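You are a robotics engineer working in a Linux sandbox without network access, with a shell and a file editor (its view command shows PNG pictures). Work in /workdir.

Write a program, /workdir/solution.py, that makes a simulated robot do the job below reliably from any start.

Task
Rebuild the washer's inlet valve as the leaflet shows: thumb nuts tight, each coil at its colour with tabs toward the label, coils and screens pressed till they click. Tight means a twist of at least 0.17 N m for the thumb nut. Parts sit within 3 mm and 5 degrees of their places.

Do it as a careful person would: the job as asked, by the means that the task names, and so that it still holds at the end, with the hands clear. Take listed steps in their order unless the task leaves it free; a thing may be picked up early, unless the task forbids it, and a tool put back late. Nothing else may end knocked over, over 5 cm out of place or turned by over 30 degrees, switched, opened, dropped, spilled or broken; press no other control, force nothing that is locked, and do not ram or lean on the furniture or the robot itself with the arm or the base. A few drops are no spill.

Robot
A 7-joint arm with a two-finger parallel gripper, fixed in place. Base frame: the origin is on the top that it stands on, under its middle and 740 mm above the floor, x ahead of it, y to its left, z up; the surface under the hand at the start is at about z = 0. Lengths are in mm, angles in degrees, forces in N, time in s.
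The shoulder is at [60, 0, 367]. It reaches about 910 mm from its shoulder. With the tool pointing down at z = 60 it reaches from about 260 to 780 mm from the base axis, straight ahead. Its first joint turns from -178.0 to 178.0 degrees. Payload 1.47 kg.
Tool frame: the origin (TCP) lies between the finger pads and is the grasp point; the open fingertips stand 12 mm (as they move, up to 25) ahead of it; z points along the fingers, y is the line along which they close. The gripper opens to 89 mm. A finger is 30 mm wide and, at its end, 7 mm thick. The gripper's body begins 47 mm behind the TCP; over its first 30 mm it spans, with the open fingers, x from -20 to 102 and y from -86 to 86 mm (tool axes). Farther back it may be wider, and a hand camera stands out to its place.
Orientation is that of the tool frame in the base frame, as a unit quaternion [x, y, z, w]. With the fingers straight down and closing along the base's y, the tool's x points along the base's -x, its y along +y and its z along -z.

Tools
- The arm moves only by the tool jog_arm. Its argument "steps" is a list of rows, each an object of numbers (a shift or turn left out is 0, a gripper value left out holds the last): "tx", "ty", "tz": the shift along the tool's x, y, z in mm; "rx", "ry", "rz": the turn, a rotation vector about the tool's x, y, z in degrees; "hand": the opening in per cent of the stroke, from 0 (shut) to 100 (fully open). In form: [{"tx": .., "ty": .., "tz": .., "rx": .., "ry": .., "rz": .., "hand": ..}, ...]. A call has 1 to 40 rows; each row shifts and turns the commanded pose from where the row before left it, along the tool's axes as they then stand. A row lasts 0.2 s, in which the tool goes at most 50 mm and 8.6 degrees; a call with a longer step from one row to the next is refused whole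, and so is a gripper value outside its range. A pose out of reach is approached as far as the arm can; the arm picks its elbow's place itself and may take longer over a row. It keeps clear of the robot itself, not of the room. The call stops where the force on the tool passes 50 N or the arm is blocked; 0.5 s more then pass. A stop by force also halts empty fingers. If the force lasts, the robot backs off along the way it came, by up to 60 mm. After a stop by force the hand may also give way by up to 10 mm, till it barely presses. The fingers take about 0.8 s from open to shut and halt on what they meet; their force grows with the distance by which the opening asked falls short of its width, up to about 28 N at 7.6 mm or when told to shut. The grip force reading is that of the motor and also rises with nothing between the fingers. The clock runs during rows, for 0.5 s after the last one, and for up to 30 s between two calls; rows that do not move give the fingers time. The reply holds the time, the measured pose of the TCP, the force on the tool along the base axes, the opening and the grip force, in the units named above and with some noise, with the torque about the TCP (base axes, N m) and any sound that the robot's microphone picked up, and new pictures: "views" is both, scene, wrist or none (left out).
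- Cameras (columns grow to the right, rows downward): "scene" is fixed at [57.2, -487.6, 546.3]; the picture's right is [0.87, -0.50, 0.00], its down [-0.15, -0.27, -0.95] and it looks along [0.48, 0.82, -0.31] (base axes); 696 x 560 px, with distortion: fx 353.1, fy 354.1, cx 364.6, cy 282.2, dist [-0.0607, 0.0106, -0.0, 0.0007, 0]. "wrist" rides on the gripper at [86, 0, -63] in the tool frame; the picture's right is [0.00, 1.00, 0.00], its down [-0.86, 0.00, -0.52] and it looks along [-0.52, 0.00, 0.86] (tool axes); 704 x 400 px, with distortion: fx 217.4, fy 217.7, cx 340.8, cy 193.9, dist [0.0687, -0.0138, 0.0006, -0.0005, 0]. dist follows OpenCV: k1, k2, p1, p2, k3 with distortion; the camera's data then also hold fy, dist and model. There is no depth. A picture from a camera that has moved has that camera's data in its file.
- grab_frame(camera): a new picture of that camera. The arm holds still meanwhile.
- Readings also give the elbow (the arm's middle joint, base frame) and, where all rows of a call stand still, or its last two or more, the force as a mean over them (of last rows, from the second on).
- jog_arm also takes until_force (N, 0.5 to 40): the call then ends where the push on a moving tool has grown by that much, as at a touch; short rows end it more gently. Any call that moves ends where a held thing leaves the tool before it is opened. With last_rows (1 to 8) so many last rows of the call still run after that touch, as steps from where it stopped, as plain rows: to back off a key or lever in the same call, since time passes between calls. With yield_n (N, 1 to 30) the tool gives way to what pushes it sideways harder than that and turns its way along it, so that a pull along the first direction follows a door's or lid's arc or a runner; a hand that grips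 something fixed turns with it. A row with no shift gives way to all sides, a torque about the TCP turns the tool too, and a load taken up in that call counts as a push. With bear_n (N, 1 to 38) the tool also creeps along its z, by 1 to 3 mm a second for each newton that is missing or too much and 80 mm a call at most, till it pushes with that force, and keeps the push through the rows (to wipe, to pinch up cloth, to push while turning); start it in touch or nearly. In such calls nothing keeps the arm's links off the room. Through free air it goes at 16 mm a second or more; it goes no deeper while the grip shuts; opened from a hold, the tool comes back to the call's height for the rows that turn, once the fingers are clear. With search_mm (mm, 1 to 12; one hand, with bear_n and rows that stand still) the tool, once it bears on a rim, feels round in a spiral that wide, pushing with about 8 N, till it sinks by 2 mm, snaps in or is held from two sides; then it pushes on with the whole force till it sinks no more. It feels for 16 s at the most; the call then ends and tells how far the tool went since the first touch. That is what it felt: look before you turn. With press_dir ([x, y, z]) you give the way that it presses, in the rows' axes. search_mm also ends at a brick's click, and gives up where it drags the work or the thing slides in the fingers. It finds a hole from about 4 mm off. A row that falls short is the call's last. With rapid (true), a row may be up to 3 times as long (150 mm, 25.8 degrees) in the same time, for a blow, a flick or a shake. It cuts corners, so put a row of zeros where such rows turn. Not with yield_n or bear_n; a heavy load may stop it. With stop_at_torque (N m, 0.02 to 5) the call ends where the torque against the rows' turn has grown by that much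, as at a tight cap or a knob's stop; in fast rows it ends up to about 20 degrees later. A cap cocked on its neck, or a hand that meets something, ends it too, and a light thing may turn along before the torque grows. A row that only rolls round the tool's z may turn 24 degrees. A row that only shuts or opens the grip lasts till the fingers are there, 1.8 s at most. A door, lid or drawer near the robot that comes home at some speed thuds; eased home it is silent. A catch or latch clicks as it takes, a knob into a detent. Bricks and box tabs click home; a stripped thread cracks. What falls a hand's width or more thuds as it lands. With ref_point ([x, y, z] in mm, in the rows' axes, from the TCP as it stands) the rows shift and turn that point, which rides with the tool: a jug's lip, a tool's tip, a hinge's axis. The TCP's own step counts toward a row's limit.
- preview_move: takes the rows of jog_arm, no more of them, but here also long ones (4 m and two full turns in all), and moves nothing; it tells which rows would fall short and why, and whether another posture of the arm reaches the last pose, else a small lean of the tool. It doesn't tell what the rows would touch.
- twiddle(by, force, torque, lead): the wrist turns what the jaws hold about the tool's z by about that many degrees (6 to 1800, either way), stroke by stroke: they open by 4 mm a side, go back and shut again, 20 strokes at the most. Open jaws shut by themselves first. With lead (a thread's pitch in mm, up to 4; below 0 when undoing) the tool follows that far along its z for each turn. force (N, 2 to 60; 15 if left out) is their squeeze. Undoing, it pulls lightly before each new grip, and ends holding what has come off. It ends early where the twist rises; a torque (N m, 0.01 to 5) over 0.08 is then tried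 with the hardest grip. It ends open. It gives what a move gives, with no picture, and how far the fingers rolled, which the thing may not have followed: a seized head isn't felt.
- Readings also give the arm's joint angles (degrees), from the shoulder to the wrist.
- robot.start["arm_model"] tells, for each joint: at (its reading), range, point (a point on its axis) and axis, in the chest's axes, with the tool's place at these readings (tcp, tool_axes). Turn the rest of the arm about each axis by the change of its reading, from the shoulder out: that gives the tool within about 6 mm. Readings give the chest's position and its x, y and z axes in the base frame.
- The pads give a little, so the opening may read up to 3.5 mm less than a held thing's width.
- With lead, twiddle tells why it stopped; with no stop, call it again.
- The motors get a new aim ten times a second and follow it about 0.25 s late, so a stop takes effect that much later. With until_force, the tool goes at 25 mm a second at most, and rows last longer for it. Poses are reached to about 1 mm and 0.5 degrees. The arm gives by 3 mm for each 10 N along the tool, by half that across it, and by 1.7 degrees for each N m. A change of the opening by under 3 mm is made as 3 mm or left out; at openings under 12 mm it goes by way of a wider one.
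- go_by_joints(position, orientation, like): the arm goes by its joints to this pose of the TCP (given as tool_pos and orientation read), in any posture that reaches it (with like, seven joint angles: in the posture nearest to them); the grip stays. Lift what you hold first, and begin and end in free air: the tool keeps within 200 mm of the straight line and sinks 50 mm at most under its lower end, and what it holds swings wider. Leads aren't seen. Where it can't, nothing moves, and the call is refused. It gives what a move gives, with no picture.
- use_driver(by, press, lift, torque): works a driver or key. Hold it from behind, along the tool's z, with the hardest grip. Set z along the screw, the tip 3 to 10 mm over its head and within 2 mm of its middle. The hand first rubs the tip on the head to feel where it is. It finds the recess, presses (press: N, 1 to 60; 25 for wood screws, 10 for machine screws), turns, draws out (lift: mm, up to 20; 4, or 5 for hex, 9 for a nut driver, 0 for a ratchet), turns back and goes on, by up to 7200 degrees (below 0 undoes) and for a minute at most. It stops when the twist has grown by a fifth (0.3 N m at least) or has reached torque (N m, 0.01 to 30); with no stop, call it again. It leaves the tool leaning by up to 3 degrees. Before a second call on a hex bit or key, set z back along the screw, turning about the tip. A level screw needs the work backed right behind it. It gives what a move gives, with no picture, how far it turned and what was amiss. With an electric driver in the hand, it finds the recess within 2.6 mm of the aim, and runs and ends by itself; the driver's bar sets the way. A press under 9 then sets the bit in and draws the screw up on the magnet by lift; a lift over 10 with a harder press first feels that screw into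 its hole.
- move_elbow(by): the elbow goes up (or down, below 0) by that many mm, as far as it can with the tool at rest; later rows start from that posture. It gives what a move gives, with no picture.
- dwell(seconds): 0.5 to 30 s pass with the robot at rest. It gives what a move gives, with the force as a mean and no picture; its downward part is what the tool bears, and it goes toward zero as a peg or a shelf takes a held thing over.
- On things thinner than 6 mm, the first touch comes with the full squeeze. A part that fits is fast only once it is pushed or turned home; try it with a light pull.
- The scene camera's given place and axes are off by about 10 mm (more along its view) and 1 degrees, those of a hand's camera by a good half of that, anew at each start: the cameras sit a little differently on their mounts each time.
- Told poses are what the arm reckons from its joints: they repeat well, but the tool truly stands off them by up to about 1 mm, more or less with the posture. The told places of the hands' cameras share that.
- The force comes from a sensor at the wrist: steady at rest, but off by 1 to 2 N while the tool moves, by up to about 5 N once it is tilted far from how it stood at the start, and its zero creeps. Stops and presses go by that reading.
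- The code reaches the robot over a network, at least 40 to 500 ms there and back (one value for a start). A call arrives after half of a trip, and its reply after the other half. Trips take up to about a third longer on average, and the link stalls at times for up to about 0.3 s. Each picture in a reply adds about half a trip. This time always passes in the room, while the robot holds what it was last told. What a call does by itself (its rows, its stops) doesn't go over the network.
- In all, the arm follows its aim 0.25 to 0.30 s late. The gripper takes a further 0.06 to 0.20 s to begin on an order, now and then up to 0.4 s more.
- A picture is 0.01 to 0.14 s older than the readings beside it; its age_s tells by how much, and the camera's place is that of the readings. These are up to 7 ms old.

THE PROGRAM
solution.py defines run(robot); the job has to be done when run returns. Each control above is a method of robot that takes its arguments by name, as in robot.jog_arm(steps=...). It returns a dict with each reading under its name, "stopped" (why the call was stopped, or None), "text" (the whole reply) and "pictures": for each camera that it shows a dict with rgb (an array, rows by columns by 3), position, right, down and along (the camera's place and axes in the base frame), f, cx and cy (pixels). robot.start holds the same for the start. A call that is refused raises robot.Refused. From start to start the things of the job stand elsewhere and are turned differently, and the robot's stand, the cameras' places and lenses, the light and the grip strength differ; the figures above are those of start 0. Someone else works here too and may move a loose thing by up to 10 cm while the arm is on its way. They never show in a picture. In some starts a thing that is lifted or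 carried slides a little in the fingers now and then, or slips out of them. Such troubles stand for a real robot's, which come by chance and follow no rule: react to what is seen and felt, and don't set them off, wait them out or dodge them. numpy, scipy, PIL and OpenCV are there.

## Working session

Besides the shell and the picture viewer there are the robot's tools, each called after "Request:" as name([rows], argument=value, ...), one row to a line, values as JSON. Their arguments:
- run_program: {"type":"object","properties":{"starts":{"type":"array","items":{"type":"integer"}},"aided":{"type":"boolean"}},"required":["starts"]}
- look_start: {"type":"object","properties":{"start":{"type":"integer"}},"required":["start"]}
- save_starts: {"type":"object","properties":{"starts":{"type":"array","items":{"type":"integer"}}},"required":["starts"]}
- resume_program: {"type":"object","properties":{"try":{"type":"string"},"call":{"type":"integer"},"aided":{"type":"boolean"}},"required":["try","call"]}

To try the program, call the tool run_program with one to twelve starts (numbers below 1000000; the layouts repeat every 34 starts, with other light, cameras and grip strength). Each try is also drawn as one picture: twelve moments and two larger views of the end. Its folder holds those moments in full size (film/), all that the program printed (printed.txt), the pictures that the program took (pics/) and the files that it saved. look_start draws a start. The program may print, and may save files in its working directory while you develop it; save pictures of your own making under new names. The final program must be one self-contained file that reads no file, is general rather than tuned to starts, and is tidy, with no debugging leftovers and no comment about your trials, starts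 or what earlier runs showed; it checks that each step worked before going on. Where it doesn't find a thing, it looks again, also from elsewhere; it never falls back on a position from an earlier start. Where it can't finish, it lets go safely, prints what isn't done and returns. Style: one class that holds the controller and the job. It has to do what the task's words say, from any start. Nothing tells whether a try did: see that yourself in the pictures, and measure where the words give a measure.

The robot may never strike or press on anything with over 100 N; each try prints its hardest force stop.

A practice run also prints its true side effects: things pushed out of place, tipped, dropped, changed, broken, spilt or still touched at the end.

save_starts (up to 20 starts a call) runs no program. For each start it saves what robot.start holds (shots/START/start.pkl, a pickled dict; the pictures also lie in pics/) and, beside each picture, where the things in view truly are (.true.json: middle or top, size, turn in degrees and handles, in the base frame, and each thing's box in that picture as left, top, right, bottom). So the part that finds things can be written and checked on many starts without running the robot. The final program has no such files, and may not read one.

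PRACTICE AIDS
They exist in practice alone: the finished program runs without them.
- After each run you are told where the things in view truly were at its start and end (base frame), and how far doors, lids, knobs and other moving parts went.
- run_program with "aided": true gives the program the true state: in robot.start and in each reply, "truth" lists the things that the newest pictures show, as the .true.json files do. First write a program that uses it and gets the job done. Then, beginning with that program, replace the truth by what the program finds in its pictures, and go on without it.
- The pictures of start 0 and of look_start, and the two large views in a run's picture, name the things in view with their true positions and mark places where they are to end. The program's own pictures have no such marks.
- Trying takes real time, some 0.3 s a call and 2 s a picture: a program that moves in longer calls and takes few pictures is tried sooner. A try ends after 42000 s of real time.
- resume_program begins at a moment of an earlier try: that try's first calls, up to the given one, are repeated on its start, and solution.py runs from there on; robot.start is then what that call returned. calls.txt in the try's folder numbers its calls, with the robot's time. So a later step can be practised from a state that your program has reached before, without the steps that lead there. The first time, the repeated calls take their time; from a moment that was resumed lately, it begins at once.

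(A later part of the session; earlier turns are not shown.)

Request:
run_program(starts=[1,2,3,5,6,11,12,30], aided=true)

```text
start 1: the program ran to its end; ended at 52 s after 25 calls; force stops 0; side effects: none; picture: runs/009_start1/film.png
truly, at the start (base frame, mm): inlet valve body middle [419.0, 104.0, 27.0], turned -96.0 degrees; diaphragm middle [146.0, 115.0, 8.0], turned 1.0 degrees; guide tube middle [145.0, 170.0, 21.0], turned 1.0 degrees; diaphragm middle [201.0, 116.0, 8.0], turned 1.0 degrees; guide tube middle [200.0, 171.0, 21.0], turned 1.0 degrees; diaphragm middle [256.0, 116.0, 8.0], turned 1.0 degrees; guide tube middle [255.0, 171.0, 21.0], turned 1.0 degrees; retainer plate middle [687.0, 236.0, 13.0], turned 2.0 degrees; thumb nut middle [654.0, 180.0, 10.0], turned 2.0 degrees; thumb nut middle [724.0, 183.0, 10.0], turned 2.0 degrees; red coil middle [756.0, 129.0, 19.0], turned 2.0 degrees; yellow coil middle [626.0, 124.0, 19.0], turned 2.0 degrees; blue coil middle [691.0, 126.0, 19.0], turned 2.0 degrees; inlet screen middle [170.0, 225.0, 13.0], turned 1.0 degrees; inlet screen middle [230.0, 226.0, 13.0], turned 1.0 degrees; small red t-shirt middle [571.0, 413.0, 27.0], its own corners (two of the hem, then the upper outer ends) [[560.0, 445.0, 5.0], [553.0, 419.0, -2.0], [486.0, 354.0, -3.0], [671.0, 441.0, -2.0]], the middle of its top edge [589.0, 369.0, -2.0], 22% lying open
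truly, at the end (base frame, mm): inlet valve body middle [419.0, 104.0, 27.0], turned -96.0 degrees; diaphragm middle [146.0, 115.0, 8.0], turned 1.0 degrees; guide tube middle [145.0, 170.0, 21.0], turned 1.0 degrees; diaphragm middle [201.0, 116.0, 8.0], turned 1.0 degrees; guide tube middle [200.0, 171.0, 21.0], turned 1.0 degrees; diaphragm middle [256.0, 116.0, 8.0], turned 1.0 degrees; guide tube middle [255.0, 171.0, 21.0], turned 1.0 degrees; retainer plate middle [687.0, 236.0, 13.0], turned 2.0 degrees; thumb nut middle [654.0, 180.0, 10.0], turned 2.0 degrees; thumb nut middle [724.0, 183.0, 10.0], turned 2.0 degrees; red coil middle [756.0, 129.0, 19.0], turned 2.0 degrees; yellow coil middle [626.0, 124.0, 19.0], turned 2.0 degrees; blue coil middle [691.0, 126.0, 19.0], turned 2.0 degrees; inlet screen middle [170.0, 225.0, 13.0], turned 1.0 degrees; inlet screen middle [230.0, 226.0, 13.0], turned 1.0 degrees; coil tray middle [689.0, 181.0, 3.0], turned 2.0 degrees

start 2: the program ran to its end; ended at 47 s after 25 calls; force stops 0; side effects: none; picture: runs/009_start2/film.png
truly, at the start (base frame, mm): inlet valve body middle [522.0, 91.0, 30.0], turned -16.0 degrees; diaphragm middle [226.0, 100.0, 11.0], turned -8.0 degrees; guide tube middle [234.0, 155.0, 25.0], turned -8.0 degrees; diaphragm middle [281.0, 92.0, 11.0], turned -8.0 degrees; guide tube middle [289.0, 147.0, 25.0], turned -8.0 degrees; diaphragm middle [335.0, 84.0, 11.0], turned -8.0 degrees; guide tube middle [343.0, 138.0, 25.0], turned -8.0 degrees; retainer plate middle [780.0, 145.0, 17.0], turned -8.0 degrees; thumb nut middle [738.0, 95.0, 13.0], turned -8.0 degrees; thumb nut middle [808.0, 86.0, 13.0], turned -8.0 degrees; red coil middle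 [830.0, 27.0, 23.0], turned -8.0 degrees; yellow coil middle [701.0, 45.0, 23.0], turned -8.0 degrees; blue coil middle [766.0, 36.0, 23.0], turned -8.0 degrees; inlet screen middle [267.0, 205.0, 16.0], turned -8.0 degrees; inlet screen middle [326.0, 197.0, 16.0], turned -8.0 degrees; diaphragm tray middle [289.0, 147.0, 4.0], turned -8.0 degrees
truly, at the end (base frame, mm): inlet valve body middle [522.0, 91.0, 30.0], turned -16.0 degrees; diaphragm middle [226.0, 100.0, 11.0], turned -8.0 degrees; guide tube middle [234.0, 155.0, 25.0], turned -8.0 degrees; diaphragm middle [281.0, 92.0, 11.0], turned -8.0 degrees; guide tube middle [289.0, 147.0, 25.0], turned -8.0 degrees; diaphragm middle [335.0, 84.0, 11.0], turned -8.0 degrees; guide tube middle [343.0, 138.0, 25.0], turned -8.0 degrees; retainer plate middle [780.0, 145.0, 17.0], turned -8.0 degrees; thumb nut middle [738.0, 95.0, 13.0], turned -8.0 degrees; thumb nut middle [808.0, 86.0, 13.0], turned -8.0 degrees; red coil middle [830.0, 27.0, 23.0], turned -8.0 degrees; yellow coil middle [701.0, 45.0, 23.0], turned -8.0 degrees; blue coil middle [766.0, 36.0, 23.0], turned -8.0 degrees; inlet screen middle [267.0, 205.0, 16.0], turned -8.0 degrees; inlet screen middle [326.0, 197.0, 16.0], turned -8.0 degrees; coil tray middle [773.0, 91.0, 6.0], turned -8.0 degrees

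start 3: the program ran to its end; ended at 54 s after 25 calls; force stops 0; side effects: none; picture: runs/009_start3/film.png
truly, at the start (base frame, mm): inlet valve body middle [353.0, 301.0, 26.0], turned -47.0 degrees; diaphragm middle [504.0, 573.0, 7.0], turned -123.0 degrees; guide tube middle [550.0, 543.0, 21.0], turned -123.0 degrees; diaphragm middle [474.0, 527.0, 7.0], turned -123.0 degrees; guide tube middle [520.0, 497.0, 21.0], turned -123.0 degrees; diaphragm middle [444.0, 481.0, 7.0], turned -123.0 degrees; guide tube middle [490.0, 451.0, 21.0], turned -123.0 degrees; retainer plate middle [317.0, 60.0, 13.0], turned -123.0 degrees; thumb nut middle [289.0, 120.0, 9.0], turned -123.0 degrees; thumb nut middle [251.0, 61.0, 9.0], turned -123.0 degrees; red coil middle [189.0, 65.0, 19.0], turned -123.0 degrees; yellow coil middle [259.0, 175.0, 19.0], turned -123.0 degrees; blue coil middle [224.0, 120.0, 19.0], turned -123.0 degrees; inlet screen middle [582.0, 492.0, 12.0], turned -123.0 degrees; inlet screen middle [550.0, 442.0, 12.0], turned -123.0 degrees; small red t-shirt middle [517.0, 54.0, 26.0], its own corners (two of the hem, then the upper outer ends) [[550.0, 46.0, 4.0], [532.0, 65.0, -3.0], [515.0, 158.0, -3.0], [485.0, -45.0, -3.0]], the middle of its top edge [471.0, 63.0, -3.0], 22% lying open
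truly, at the end (base frame, mm): inlet valve body middle [353.0, 301.0, 26.0], turned -47.0 degrees; diaphragm middle [504.0, 573.0, 7.0], turned -123.0 degrees; guide tube middle [550.0, 543.0, 21.0], turned -123.0 degrees; diaphragm middle [474.0, 527.0, 7.0], turned -123.0 degrees; guide tube middle [520.0, 497.0, 21.0], turned -123.0 degrees; diaphragm middle [444.0, 481.0, 7.0], turned -123.0 degrees; guide tube middle [490.0, 451.0, 21.0], turned -123.0 degrees; retainer plate middle [317.0, 60.0, 13.0], turned -123.0 degrees; thumb nut middle [289.0, 120.0, 9.0], turned -123.0 degrees; thumb nut middle [251.0, 61.0, 9.0], turned -123.0 degrees; red coil middle [189.0, 65.0, 19.0], turned -123.0 degrees; yellow coil middle [259.0, 175.0, 19.0], turned -123.0 degrees; blue coil middle [224.0, 120.0, 19.0], turned -123.0 degrees; inlet screen middle [582.0, 492.0, 12.0], turned -123.0 degrees; inlet screen middle [550.0, 442.0, 12.0], turned -123.0 degrees; coil tray middle [270.0, 90.0, 2.0], turned -123.0 degrees

start 5: the program ran to its end; ended at 52 s after 27 calls; force stops 0; side effects: none; picture: runs/009_start5/film.png
truly, at the start (base frame, mm): inlet valve body middle [437.0, 294.0, 28.0], turned -94.0 degrees; diaphragm middle [166.0, 203.0, 9.0], turned 8.0 degrees; guide tube middle [158.0, 258.0, 23.0], turned 8.0 degrees; diaphragm middle [220.0, 210.0, 9.0], turned 8.0 degrees; guide tube middle [213.0, 265.0, 23.0], turned 8.0 degrees; diaphragm middle [275.0, 218.0, 9.0], turned 8.0 degrees; guide tube middle [268.0, 272.0, 23.0], turned 8.0 degrees; retainer plate middle [686.0, 384.0, 15.0], turned 8.0 degrees; thumb nut middle [659.0, 324.0, 11.0], turned 8.0 degrees; thumb nut middle [728.0, 334.0, 11.0], turned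 8.0 degrees; red coil middle [765.0, 283.0, 21.0], turned 8.0 degrees; yellow coil middle [637.0, 266.0, 21.0], turned 8.0 degrees; blue coil middle [701.0, 274.0, 21.0], turned 8.0 degrees; inlet screen middle [176.0, 315.0, 14.0], turned 8.0 degrees; inlet screen middle [235.0, 323.0, 14.0], turned 8.0 degrees; coil tray middle [694.0, 329.0, 4.0], turned 8.0 degrees
truly, at the end (base frame, mm): inlet valve body middle [437.0, 294.0, 28.0], turned -94.0 degrees; diaphragm middle [166.0, 203.0, 9.0], turned 8.0 degrees; guide tube middle [158.0, 258.0, 23.0], turned 8.0 degrees; diaphragm middle [220.0, 210.0, 9.0], turned 8.0 degrees; guide tube middle [213.0, 265.0, 23.0], turned 8.0 degrees; diaphragm middle [275.0, 218.0, 9.0], turned 8.0 degrees; guide tube middle [268.0, 272.0, 23.0], turned 8.0 degrees; retainer plate middle [686.0, 384.0, 15.0], turned 8.0 degrees; thumb nut middle [659.0, 324.0, 11.0], turned 8.0 degrees; thumb nut middle [728.0, 334.0, 11.0], turned 8.0 degrees; red coil middle [765.0, 283.0, 21.0], turned 8.0 degrees; yellow coil middle [637.0, 266.0, 21.0], turned 8.0 degrees; blue coil middle [701.0, 274.0, 21.0], turned 8.0 degrees; inlet screen middle [176.0, 315.0, 14.0], turned 8.0 degrees; inlet screen middle [235.0, 323.0, 14.0], turned 8.0 degrees; coil tray middle [694.0, 329.0, 4.0], turned 8.0 degrees

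start 6: the program ran to its end; ended at 44 s after 25 calls; force stops 0; side effects: none; picture: runs/009_start6/film.png
truly, at the start (base frame, mm): inlet valve body middle [507.0, -164.0, 23.0], turned -122.0 degrees; diaphragm middle [664.0, -406.0, 4.0], turned 122.0 degrees; guide tube middle [618.0, -435.0, 18.0], turned 122.0 degrees; diaphragm middle [635.0, -359.0, 4.0], turned 122.0 degrees; guide tube middle [588.0, -389.0, 18.0], turned 122.0 degrees; diaphragm middle [606.0, -313.0, 4.0], turned 122.0 degrees; guide tube middle [559.0, -342.0, 18.0], turned 122.0 degrees; retainer plate middle [272.0, 11.0, 10.0], turned 113.0 degrees; thumb nut middle [336.0, 1.0, 6.0], turned 113.0 degrees; thumb nut middle [309.0, 65.0, 6.0], turned 113.0 degrees; red coil middle [348.0, 114.0, 16.0], turned 113.0 degrees; yellow coil middle [399.0, -6.0, 16.0], turned 113.0 degrees; blue coil middle [373.0, 54.0, 16.0], turned 113.0 degrees; inlet screen middle [558.0, -443.0, 9.0], turned 122.0 degrees; inlet screen middle [526.0, -393.0, 9.0], turned 122.0 degrees; inlet valve leaflet middle [420.0, -515.0, 125.0], turned 123.0 degrees
truly, at the end (base frame, mm): inlet valve body middle [507.0, -164.0, 23.0], turned -122.0 degrees; retainer plate middle [272.0, 11.0, 10.0], turned 113.0 degrees; thumb nut middle [336.0, 1.0, 6.0], turned 113.0 degrees; thumb nut middle [309.0, 65.0, 6.0], turned 113.0 degrees; red coil middle [348.0, 114.0, 16.0], turned 113.0 degrees; yellow coil middle [399.0, -6.0, 16.0], turned 113.0 degrees; blue coil middle [373.0, 54.0, 16.0], turned 113.0 degrees; coil tray middle [323.0, 33.0, -1.0], turned 113.0 degrees; small red t-shirt middle [187.0, -201.0, 23.0], its own corners (two of the hem, then the upper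 outer ends) [[166.0, -227.0, 1.0], [191.0, -219.0, -6.0], [282.0, -242.0, -6.0], [110.0, -131.0, -6.0]], the middle of its top edge [215.0, -163.0, -6.0], 22% lying open

start 11: the program ran to its end; ended at 46 s after 27 calls; force stops 0; side effects: none; picture: runs/009_start11/film.png
truly, at the start (base frame, mm): inlet valve body middle [398.0, 348.0, 30.0], turned 11.0 degrees; diaphragm middle [137.0, 272.0, 11.0], turned 13.0 degrees; guide tube middle [124.0, 326.0, 24.0], turned 13.0 degrees; diaphragm middle [190.0, 285.0, 11.0], turned 13.0 degrees; guide tube middle [178.0, 338.0, 24.0], turned 13.0 degrees; diaphragm middle [244.0, 297.0, 11.0], turned 13.0 degrees; guide tube middle [231.0, 351.0, 24.0], turned 13.0 degrees; retainer plate middle [631.0, 504.0, 16.0], turned 14.0 degrees; thumb nut middle [610.0, 442.0, 13.0], turned 14.0 degrees; thumb nut middle [678.0, 460.0, 13.0], turned 14.0 degrees; red coil middle [721.0, 414.0, 22.0], turned 14.0 degrees; yellow coil middle [595.0, 382.0, 22.0], turned 14.0 degrees; blue coil middle [658.0, 398.0, 22.0], turned 14.0 degrees; inlet screen middle [136.0, 385.0, 16.0], turned 13.0 degrees; inlet screen middle [194.0, 399.0, 16.0], turned 13.0 degrees; inlet valve leaflet middle [35.0, 548.0, 132.0], turned 5.0 degrees
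truly, at the end (base frame, mm): inlet valve body middle [398.0, 348.0, 30.0], turned 11.0 degrees; diaphragm middle [137.0, 272.0, 11.0], turned 13.0 degrees; guide tube middle [124.0, 326.0, 24.0], turned 13.0 degrees; diaphragm middle [190.0, 285.0, 11.0], turned 13.0 degrees; guide tube middle [178.0, 338.0, 24.0], turned 13.0 degrees; diaphragm middle [244.0, 297.0, 11.0], turned 13.0 degrees; guide tube middle [231.0, 351.0, 24.0], turned 13.0 degrees; retainer plate middle [631.0, 504.0, 16.0], turned 14.0 degrees; thumb nut middle [610.0, 442.0, 13.0], turned 14.0 degrees; thumb nut middle [678.0, 460.0, 13.0], turned 14.0 degrees; red coil middle [721.0, 414.0, 22.0], turned 14.0 degrees; yellow coil middle [595.0, 382.0, 22.0], turned 14.0 degrees; blue coil middle [658.0, 398.0, 22.0], turned 14.0 degrees; inlet screen middle [136.0, 385.0, 16.0], turned 13.0 degrees; inlet screen middle [194.0, 399.0, 16.0], turned 13.0 degrees; coil tray middle [644.0, 451.0, 6.0], turned 14.0 degrees

start 12: the program ran to its end; ended at 47 s after 25 calls; force stops 0; side effects: none; picture: runs/009_start12/film.png
truly, at the start (base frame, mm): inlet valve body middle [458.0, 170.0, 23.0], turned -55.0 degrees; diaphragm middle [162.0, 143.0, 4.0], turned 5.0 degrees; guide tube middle [157.0, 197.0, 17.0], turned 5.0 degrees; diaphragm middle [217.0, 148.0, 4.0], turned 5.0 degrees; guide tube middle [212.0, 203.0, 17.0], turned 5.0 degrees; diaphragm middle [272.0, 153.0, 4.0], turned 5.0 degrees; guide tube middle [267.0, 208.0, 17.0], turned 5.0 degrees; retainer plate middle [700.0, 319.0, 9.0], turned -1.0 degrees; thumb nut middle [664.0, 265.0, 6.0], turned -1.0 degrees; thumb nut middle [734.0, 264.0, 6.0], turned -1.0 degrees; red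 coil middle [763.0, 208.0, 15.0], turned -1.0 degrees; yellow coil middle [633.0, 210.0, 15.0], turned -1.0 degrees; blue coil middle [698.0, 209.0, 15.0], turned -1.0 degrees; inlet screen middle [177.0, 254.0, 9.0], turned 5.0 degrees; inlet screen middle [236.0, 260.0, 9.0], turned 5.0 degrees; inlet valve leaflet middle [165.0, 422.0, 125.0], turned 9.0 degrees
truly, at the end (base frame, mm): inlet valve body middle [458.0, 170.0, 23.0], turned -55.0 degrees; diaphragm middle [162.0, 143.0, 4.0], turned 5.0 degrees; guide tube middle [157.0, 197.0, 17.0], turned 5.0 degrees; diaphragm middle [217.0, 148.0, 4.0], turned 5.0 degrees; guide tube middle [212.0, 203.0, 17.0], turned 5.0 degrees; diaphragm middle [272.0, 153.0, 4.0], turned 5.0 degrees; guide tube middle [267.0, 208.0, 17.0], turned 5.0 degrees; retainer plate middle [700.0, 319.0, 9.0], turned -1.0 degrees; thumb nut middle [664.0, 265.0, 6.0], turned -1.0 degrees; thumb nut middle [734.0, 264.0, 6.0], turned -1.0 degrees; red coil middle [763.0, 208.0, 15.0], turned -1.0 degrees; yellow coil middle [633.0, 210.0, 15.0], turned -1.0 degrees; blue coil middle [698.0, 209.0, 15.0], turned -1.0 degrees; inlet screen middle [177.0, 254.0, 9.0], turned 5.0 degrees; inlet screen middle [236.0, 260.0, 9.0], turned 5.0 degrees; coil tray middle [699.0, 264.0, -1.0], turned -1.0 degrees

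start 30: the program ran to its end; ended at 44 s after 27 calls; force stops 0; side effects: none; picture: runs/009_start30/film.png
truly, at the start (base frame, mm): inlet valve body middle [216.0, 496.0, 21.0], turned 114.0 degrees; diaphragm middle [86.0, 764.0, 2.0], turned -78.0 degrees; guide tube middle [140.0, 775.0, 16.0], turned -78.0 degrees; diaphragm middle [97.0, 710.0, 2.0], turned -78.0 degrees; guide tube middle [151.0, 721.0, 16.0], turned -78.0 degrees; diaphragm middle [108.0, 656.0, 2.0], turned -78.0 degrees; guide tube middle [162.0, 667.0, 16.0], turned -78.0 degrees; retainer plate middle [311.0, 252.0, 8.0], turned -82.0 degrees; thumb nut middle [252.0, 279.0, 4.0], turned -82.0 degrees; thumb nut middle [262.0, 209.0, 4.0], turned -82.0 degrees; red coil middle [212.0, 172.0, 14.0], turned -82.0 degrees; yellow coil middle [193.0, 300.0, 14.0], turned -82.0 degrees; blue coil middle [203.0, 236.0, 14.0], turned -82.0 degrees; inlet screen middle [199.0, 761.0, 7.0], turned -78.0 degrees; inlet screen middle [211.0, 702.0, 7.0], turned -78.0 degrees; coil tray middle [257.0, 244.0, -3.0], turned -82.0 degrees
truly, at the end (base frame, mm): inlet valve body middle [216.0, 496.0, 21.0], turned 114.0 degrees; diaphragm middle [86.0, 764.0, 2.0], turned -78.0 degrees; guide tube middle [140.0, 775.0, 16.0], turned -78.0 degrees; diaphragm middle [97.0, 710.0, 2.0], turned -78.0 degrees; guide tube middle [151.0, 721.0, 16.0], turned -78.0 degrees; diaphragm middle [108.0, 656.0, 2.0], turned -78.0 degrees; guide tube middle [162.0, 667.0, 16.0], turned -78.0 degrees; retainer plate middle [311.0, 252.0, 8.0], turned -82.0 degrees; thumb nut middle [252.0, 279.0, 4.0], turned -82.0 degrees; thumb nut middle [262.0, 209.0, 4.0], turned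 -82.0 degrees; red coil middle [212.0, 172.0, 14.0], turned -82.0 degrees; yellow coil middle [193.0, 300.0, 14.0], turned -82.0 degrees; blue coil middle [203.0, 236.0, 14.0], turned -82.0 degrees; inlet screen middle [199.0, 761.0, 7.0], turned -78.0 degrees; inlet screen middle [211.0, 702.0, 7.0], turned -78.0 degrees; coil tray middle [257.0, 244.0, -3.0], turned -82.0 degrees
```

```bash
cd /workdir; for d in runs/0{09,10,11,12,13,14,15,16}*; do echo $d $(grep -c REFUSED $d/spy.txt) $(ls $d/v*.pkl | wc -l) $(awk '{print $3}' $d/log.txt); tail -1 $d/log.txt; done
```

```text
runs/009_start1 0 12 0.45 0.32 0.52 0.70 0.76 0.75
#19 calib 0.75 [1.45 4.97 -2.01 0.80 0.15 -0.09] [413.99 104.18 -3.52] [-0.02 -0.12 -95.81] 1.54
runs/009_start11 0 13 0.43 0.41 0.17 0.69 0.76 0.71
#19 calib 0.71 [2.98 -2.09 13.10 -0.35 0.23 0.19] [398.91 342.81 -0.60] [0.12 -0.07 11.08] 2.62
runs/009_start12 0 12 0.48 0.00 0.14 0.65 0.68 0.73
#19 calib 0.73 [-1.22 6.67 18.25 -0.02 0.06 -0.18] [454.29 167.99 -7.71] [-0.03 -0.21 -54.94] 3.65
runs/009_start2 0 12 0.62 0.36 0.35 0.71 0.73 0.71
#19 calib 0.71 [4.76 1.63 5.60 -0.18 -0.47 0.41] [520.57 87.46 -0.34] [0.17 -0.06 -16.44] 2.60
runs/009_start3 0 12 0.35 0.33 0.66 0.61 0.70 0.72
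#19 calib 0.72 [-2.75 0.84 2.17 0.65 0.38 0.41] [349.13 297.78 -4.58] [0.06 -0.03 -46.35] 1.43
runs/009_start30 0 13 0.65 0.13 0.22 0.73 0.70 0.72
#19 calib 0.72 [-3.53 -0.53 13.98 -0.31 -0.13 -0.19] [219.94 497.67 -9.28] [-0.07 0.09 113.89] 2.80
runs/009_start5 0 13 0.71 -0.05 0.22 0.72 0.78 0.76
#19 calib 0.76 [-11.09 0.44 12.60 -0.09 0.08 -0.23] [432.18 295.12 -1.47] [0.01 -0.23 -93.68] 2.91
runs/009_start6 0 12 0.39 0.08 0.40 0.65 0.70 0.66
#19 calib 0.66 [-7.84 -0.07 -7.18 -0.59 -0.19 0.69] [502.92 -161.20 -7.06] [-0.00 -0.10 -121.88] 1.57
runs/010* 0
runs/011* 0
runs/012* 0
runs/013* 0
runs/014* 0
runs/015* 0
runs/016* 0grep: runs/010*/spy.txt: No such file or directory
ls: cannot access 'runs/010*/v*.pkl': No such file or directory
awk: fatal: cannot open file `runs/010*/log.txt' for reading: No such file or directory
tail: cannot open 'runs/010*/log.txt' for reading: No such file or directory
grep: runs/011*/spy.txt: No such file or directory
ls: cannot access 'runs/011*/v*.pkl': No such file or directory
awk: fatal: cannot open file `runs/011*/log.txt' for reading: No such file or directory
tail: cannot open 'runs/011*/log.txt' for reading: No such file or directory
grep: runs/012*/spy.txt: No such file or directory
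ls: cannot access 'runs/012*/v*.pkl': No such file or directory
awk: fatal: cannot open file `runs/012*/log.txt' for reading: No such file or directory
tail: cannot open 'runs/012*/log.txt' for reading: No such file or directory
grep: runs/013*/spy.txt: No such file or directory
ls: cannot access 'runs/013*/v*.pkl': No such file or directory
awk: fatal: cannot open file `runs/013*/log.txt' for reading: No such file or directory
tail: cannot open 'runs/013*/log.txt' for reading: No such file or directory
grep: runs/014*/spy.txt: No such file or directory
ls: cannot access 'runs/014*/v*.pkl': No such file or directory
awk: fatal: cannot open file `runs/014*/log.txt' for reading: No such file or directory
tail: cannot open 'runs/014*/log.txt' for reading: No such file or directory
grep: runs/015*/spy.txt: No such file or directory
ls: cannot access 'runs/015*/v*.pkl': No such file or directory
awk: fatal: cannot open file `runs/015*/log.txt' for reading: No such file or directory
tail: cannot open 'runs/015*/log.txt' for reading: No such file or directory
grep: runs/016*/spy.txt: No such file or directory
ls: cannot access 'runs/016*/v*.pkl': No such file or directory
awk: fatal: cannot open file `runs/016*/log.txt' for reading: No such file or directory
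tail: cannot open 'runs/016*/log.txt' for reading: No such file or directory
```

```bash
cd /workdir/dev && ls -la && cat p1_geom.py
```

```text
total 92
drwxr-xr-x 2 agent agent  4096 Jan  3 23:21 .
drwxr-xr-x 8 agent agent  4096 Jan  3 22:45 ..
-rw-r--r-- 1 agent agent  3560 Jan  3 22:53 ba.py
-rw-r--r-- 1 agent agent  1518 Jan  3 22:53 ba1.py
-rw-r--r-- 1 agent agent  2104 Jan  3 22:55 ba2.py
-rw-r--r-- 1 agent agent  4109 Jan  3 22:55 ba3.py
-rw-r--r-- 1 agent agent  2379 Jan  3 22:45 base0.py
-rw-r--r-- 1 agent agent  1596 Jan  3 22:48 base1.py
-rw-r--r-- 1 agent agent   976 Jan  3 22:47 cam.py
-rw-r--r-- 1 agent agent  2915 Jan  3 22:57 devlog.py
-rw-r--r-- 1 agent agent   812 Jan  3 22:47 mont.py
-rw-r--r-- 1 agent agent 13429 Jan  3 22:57 p1_geom.py
-rw-r--r-- 1 agent agent  8556 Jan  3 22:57 p3_arm.py
-rw-r--r-- 1 agent agent  4797 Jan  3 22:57 t1.py
-rw-r--r-- 1 agent agent   750 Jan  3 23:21 t2.py
-rw-r--r-- 1 agent agent   639 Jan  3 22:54 v1.py
"""Rebuilds a washer's inlet valve with a 7-joint arm and its wrist camera.

Lengths are in mm, angles in degrees and forces in N, in the base frame unless said otherwise.
"""
import re
from collections import namedtuple
from types import SimpleNamespace

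import cv2
import numpy as np
from scipy.optimize import least_squares
from scipy.spatial.transform import Rotation

# --------------------------------------------------------------------------- shapes

X, Y, Z = np.eye(3)

# A thing is a named shape at a place p with axes R. A shape is a list of upright cylinders and
# boxes, given by two corners; one without height is a mark or a hole's edge.
Thing = namedtuple("Thing", "kind p R")
Solid = namedtuple("Solid", "round low high tint")


def cylinder(radius, z0, z1, x=0.0, y=0.0, tint=None):
    return Solid(True, np.array([x - radius, y - radius, z0], float),
                 np.array([x + radius, y + radius, z1], float), tint)


def box(x0, x1, y0, y1, z0, z1, tint=None):
    return Solid(False, np.array([x0, y0, z0], float), np.array([x1, y1, z1], float), tint)


CUPS, STUDS, PORTS = (-40.0, 0.0, 40.0), (-80.0, 80.0), (-32.0, 32.0)
PORT_Y, LABEL_Y, LABEL_Z = 52.0, -45.2, 14.5
COLOURS = ("red", "yellow", "blue")
TRAY_FLOOR = 5.0

SHAPES = {
    "valve": [box(-100, 100, -61.5, 71.5, 0, 13.2), box(-62.6, 62.6, -60.2, -37.9, LABEL_Z, LABEL_Z)]
    + [box(x - 17, x + 17, LABEL_Y - 5.3, LABEL_Y + 5.3, LABEL_Z, LABEL_Z) for x in CUPS]
    + [cylinder(r, z0, z1, x) for x in CUPS for r, z0, z1 in ((17, 14, 47), (13.5, 47, 47))]
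    + [cylinder(r, z0, z1, x, PORT_Y) for x in PORTS for r, z0, z1 in ((12.2, 36, 50), (9.85, 50, 50))]
    + [cylinder(r, z0, z1, x) for x in STUDS for r, z0, z1 in ((9, 14, 47), (2.5, 47, 61))],
    "diaphragm": [cylinder(12, 0, 3.8, tint="orange"), cylinder(6, 3.8, 12.3, tint="white")],
    "guide tube": [cylinder(12.4, 0, 3, tint="white"), cylinder(9, 3, 11.4, tint="white"),
                   cylinder(5.5, 11.4, 38.5, tint="white")],
    "retainer plate": [box(-93, 93, -16.8, 16.8, 0, 1.3), box(-93, 93, -16.8, -15.3, 1.3, 7.5),
                       box(-93, 93, 15.3, 16.8, 1.3, 7.5)]
    + [cylinder(10, 1.3, 1.3, x) for x in CUPS] + [cylinder(3.4, 1.3, 1.3, x) for x in STUDS],
    "thumb nut": [cylinder(6, 0, 7.6), cylinder(11.5, 7.6, 16.9, tint="brass"), cylinder(2.55, 16.9, 16.9)],
    "screen": [cylinder(8.8, 0, 8), cylinder(12.5, 8, 10.3, tint="green"), cylinder(7.7, 10.3, 20)],
    **{colour + " coil": [box(-13.4, 13.4, -13.8, 13.8, 0, 24, tint=colour), cylinder(6, 24, 24),
                          box(-8.8, 8.8, -13.7, -8.6, 24, 27.9), box(2, 8.2, -11.7, -10.9, 27.9, 35.7),
                          box(-8.2, -2, -11.7, -10.9, 27.9, 35.7)] for colour in COLOURS},
}


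def turn(vector):
    """The rotation matrix of a rotation vector."""
    return cv2.Rodrigues(np.radians(np.asarray(vector, float)))[0]


def turn_of(matrix):
    """The rotation vector of a rotation matrix."""
    return Rotation.from_matrix(matrix).as_rotvec(degrees=True)


def norm(vectors):
    return np.linalg.norm(vectors, axis=-1)


def heading(vector):
    return float(np.degrees(np.arctan2(vector[1], vector[0])))


def angle_between(a, b):
    return float(np.degrees(np.arccos(np.clip(a @ b, -1, 1))))


def wrap(angle):
    return (angle + 180) % 360 - 180


def grid(*axes):
    return np.stack(np.meshgrid(*axes, indexing="ij"), -1).reshape(-1, len(axes)).astype(float)


def spread(limit, step):
    count = int(round(limit / step))
    return np.arange(-count, count + 1) * step


def tool_axes(yaw, lean=0.0):
    """Fingers down, the camera looking along yaw; a positive lean swings the tips that way."""
    return turn(Z * yaw) @ turn(-Y * lean) @ np.diag([-1.0, 1.0, -1.0])


def tip_reach(opening):
    """How far the fingertips stand ahead of the TCP: they swing on 50 mm links."""
    return float(np.sqrt(50 ** 2 - ((opening - 20) / 2) ** 2) - 25)


def hand_shape(opening):
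    """The fingers and their links, in the tool frame."""
    tip, half, solids = tip_reach(opening), opening / 2, []
    for wide, outer, z0, z1 in ((15, 7, tip - 16, tip), (15, 13, tip - 38, tip - 16),
                                (16, 24, tip - 58, tip - 38), (18, 40, tip - 90, tip - 58)):
        solids += [box(-wide, wide, half, half + outer, z0, z1), box(-wide, wide, -half - outer, -half, z0, z1)]
    return solids


def outline(shape, eye, spacing):
    """Points on a shape's edges and silhouettes as seen from eye, with their tangents."""
    points, tangents = [], []

    def add_line(a, b):
        length = norm(b - a)
        count = int(min(length / spacing, 6 + length / (4 * spacing)))
        if count:
            points.append(a + (b - a) * ((np.arange(count) + 0.8) / (count + 0.6))[:, None])
            tangents.append(np.tile((b - a) / length, (count, 1)))

    for solid in shape:
        middle, half = (solid.low + solid.high) / 2, (solid.high - solid.low) / 2
        levels = {solid.low[2], solid.high[2]}
        if solid.round:
            a = np.linspace(0, 2 * np.pi, max(10, int(2 * np.pi * half[0] / spacing)), endpoint=False)
            for z in levels:
                points.append(np.c_[middle[0] + half[0] * np.cos(a), middle[1] + half[0] * np.sin(a), 0 * a + z])
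                tangents.append(np.c_[-np.sin(a), np.cos(a), 0 * a])
            towards = (eye - middle)[:2]
            a = np.arctan2(towards[1], towards[0]) + np.array([-1, 1]) * np.arccos(min(1, half[0] / norm(towards)))
            corners = middle[:2] + half[0] * np.c_[np.cos(a), np.sin(a)]
        else:
            corners = middle[:2] + half[:2] * np.array([[-1, -1], [1, -1], [1, 1], [-1, 1]])
            for z in levels:
                for i in range(4):
                    add_line(np.r_[corners[i - 1], z], np.r_[corners[i], z])
        for corner in corners:
            add_line(np.r_[corner, solid.low[2]], np.r_[corner, solid.high[2]])
    return np.vstack(points), np.vstack(tangents)


def hidden(shape, points, eye, grow):
    """Which points the shape, grown by a margin, hides from eye."""
    sight = eye - points
    sight[np.abs(sight) < 1e-9] = 1e-9
    result = np.zeros(len(points), bool)
    for solid in shape:
        if solid.low[2] == solid.high[2]:
            continue
        a, b = (solid.low - grow - points) / sight, (solid.high + grow - points) / sight
        enter, leave = np.minimum(a, b), np.maximum(a, b)
        if solid.round:
            radius = (solid.high[0] - solid.low[0]) / 2 + grow
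            offset = (points - (solid.low + solid.high) / 2)[:, :2]
            square, mixed = (sight[:, :2] ** 2).sum(1), (offset * sight[:, :2]).sum(1)
            root = np.sqrt(np.maximum(mixed ** 2 - square * ((offset ** 2).sum(1) - radius ** 2), 0))
            enter[:, :2], leave[:, :2] = ((-mixed - root) / square)[:, None], ((-mixed + root) / square)[:, None]
        result |= np.maximum(enter.max(1), 0) < np.minimum(leave.min(1), 1)
    return result


def distance(shape, points):
    """The signed distance of each point from a shape."""
    result = np.full(len(points), np.inf)
    for solid in shape:
        offset, half = np.abs(points - (solid.low + solid.high) / 2), (solid.high - solid.low) / 2
        excess = np.c_[norm(offset[:, :2]) - half[0], offset[:, 2] - half[2]] if solid.round else offset - half
        result = np.minimum(result, norm(np.maximum(excess, 0)) + np.minimum(excess.max(1), 0))
    return result


# --------------------------------------------------------------------------- pictures

def make_view(picture, mount):
    """A picture with its corrected camera and its edge directions."""
    smooth = cv2.GaussianBlur(picture["rgb"].astype(np.float32), (0, 0), 0.6)
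    dx, dy = (cv2.Sobel(smooth, -1, *order, scale=1 / 8) for order in ((1, 0), (0, 1)))
    xx, yy, xy = (dx * dx).sum(2), (dy * dy).sum(2), (dx * dy).sum(2)
    view = SimpleNamespace(
        rgb=smooth, edges=np.dstack([xx - yy, 2 * xy]) / (xx + yy + 60)[..., None], cover=[],
        told_p=np.array(picture["position"], float),
        told_R=turn(turn_of(np.array([picture["right"], picture["down"], picture["along"]], float).T)),
        focal=np.array([picture["f"], picture.get("fy", picture["f"])]),
        centre=np.array([picture["cx"], picture["cy"]]), dist=np.array(picture.get("dist", np.zeros(5)), float))
    remount(view, mount)
    return view


def remount(view, mount):
    view.p, view.R = view.told_p + view.told_R @ mount[:3], view.told_R @ turn(mount[3:])


def project(view, points):
    """Pixels of points; those behind or far beside the camera land outside the picture."""
    local = (points - view.p) @ view.R
    depth = np.maximum(local[..., 2], 1e-3)
    x, y = local[..., 0] / depth, local[..., 1] / depth
    r2 = x * x + y * y
    k1, k2, p1, p2, k3 = view.dist
    gain = 1 + r2 * (k1 + r2 * (k2 + r2 * k3))
    pixels = np.stack([x * gain + 2 * p1 * x * y + p2 * (r2 + 2 * x * x),
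                       y * gain + 2 * p2 * x * y + p1 * (r2 + 2 * y * y)], -1) * view.focal + view.centre
    pixels[r2 > 3.6] = -100
    return pixels


def in_picture(view, pixels, margin=4):
    return ((pixels > margin) & (pixels < np.array(view.rgb.shape[1::-1]) - 1 - margin)).all(-1)


def sample(image, pixels, mode=cv2.INTER_LINEAR):
    return cv2.remap(image, pixels.astype(np.float32), None, mode)


def unobstructed(view, points, others=()):
    """Which points lie in the picture, clear of the fingers and of the other things."""
    clear = in_picture(view, project(view, points))
    for shape, p, R in view.cover + [(SHAPES[other.kind], other.p, other.R) for other in others]:
        clear &= ~hidden(shape, (points - p) @ R, (view.p - p) @ R, 0.4)
    return clear


def seen_edges(view, thing, others=(), spacing=2.0):
    """A thing's visible edge points and their normals in the picture."""
    shape, eye = SHAPES[thing.kind], (view.p - thing.p) @ thing.R
    points, tangents = outline(shape, eye, spacing)
    keep = ~hidden(shape, points, eye, -0.25)
    points, tangents = points[keep] @ thing.R.T + thing.p, tangents[keep] @ thing.R.T
    keep = unobstructed(view, points, others)
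    along = project(view, points[keep] + 0.1 * tangents[keep]) - project(view, points[keep])
    return points[keep], along[:, ::-1] * [1, -1] / (norm(along)[:, None] + 1e-9)


def edge_scores(view, thing, shifts, others=(), spacing=2.0):
    """For each shift of a thing, how well its edges lie on the picture's (about 0 to 1)."""
    points, normals = seen_edges(view, thing, others, spacing)
    if len(points) < 12:
        return np.zeros(len(shifts))
    doubled = np.c_[normals[:, 0] ** 2 - normals[:, 1] ** 2, 2 * normals[:, 0] * normals[:, 1]]
    found = sample(view.edges, project(view, points + np.asarray(shifts)[:, None]))
    return (found * doubled).sum(2).mean(1)


def edge_score(view, thing, others=()):
    return float(edge_scores(view, thing, np.zeros((1, 3)), others)[0])


def best_shift(view, guesses, shifts, others=(), spacing=3.0):
    """The best of several guesses at a thing, each tried at all the shifts."""
    scores = np.array([edge_scores(view, guess, shifts, others, spacing) for guess in guesses])
    i, j = np.unravel_index(scores.argmax(), scores.shape)
    return guesses[i]._replace(p=guesses[i].p + shifts[j])


def nearest_edges(view, pixels, normals, reach):
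    """Offsets along the normals to the best edge within reach, and weights for them."""
    steps = np.arange(-reach - 0.5, reach + 0.51, 0.25)
    profile = sample(view.rgb, pixels[:, None] + normals[:, None] * steps[:, None], cv2.INTER_CUBIC)
    slope, steps = norm(profile[:, 4:] - profile[:, :-4]), steps[3:-3]
    before, here, after = slope[:, :-2], slope[:, 1:-1], slope[:, 2:]
    merit = np.sqrt(here) * ((here >= before) & (here > after) & (here > 6)) * np.exp(-0.7 * (steps / reach) ** 2)
    best = np.arange(len(pixels)), merit.argmax(1)
    bend = np.minimum(before[best] - 2 * here[best] + after[best], -1e-6)
    offsets = steps[best[1]] + np.clip(0.125 * (before[best] - after[best]) / bend, -0.25, 0.25)
    return offsets, (merit[best] > 0) * here[best] / (here[best] + 12)


def fit(view, thing, shift_play, turn_play, others=(), axes=np.eye(3), reaches=(2.5, 2.0, 1.5, 1.25)):
    """Fits a thing's edges to the picture's. The plays say how freely it may move along or about the axes."""
    play, moved = np.r_[shift_play, turn_play] + 1e-6, np.zeros(6)
    for reach in reaches:
        points, normals = seen_edges(view, thing, others)
        if len(points) < 12:
            break
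        pixels, pivot = project(view, points), points.mean(0)
        offsets, weights = nearest_edges(view, pixels, normals, reach)
        motions = list(axes.T) + [np.cross(np.radians(axis), points - pivot) for axis in axes.T]
        slopes = np.array([((project(view, points + 0.01 * m) - pixels) * normals).sum(1) * 100 for m in motions]).T
        step = np.zeros(6)
        for scale in (reach, reach / 2, reach / 3, reach / 4):
            trust = weights / (1 + ((offsets - slopes @ step) / scale) ** 2)
            step = np.linalg.solve(slopes.T * trust @ slopes + np.diag(play ** -2.0),
                                   slopes.T * trust @ offsets - moved / play ** 2)
        moved += step
        spin = turn(axes @ step[3:])
        thing = thing._replace(p=pivot + spin @ (thing.p - pivot) + axes @ step[:3], R=spin @ thing.R)
    return thing
```

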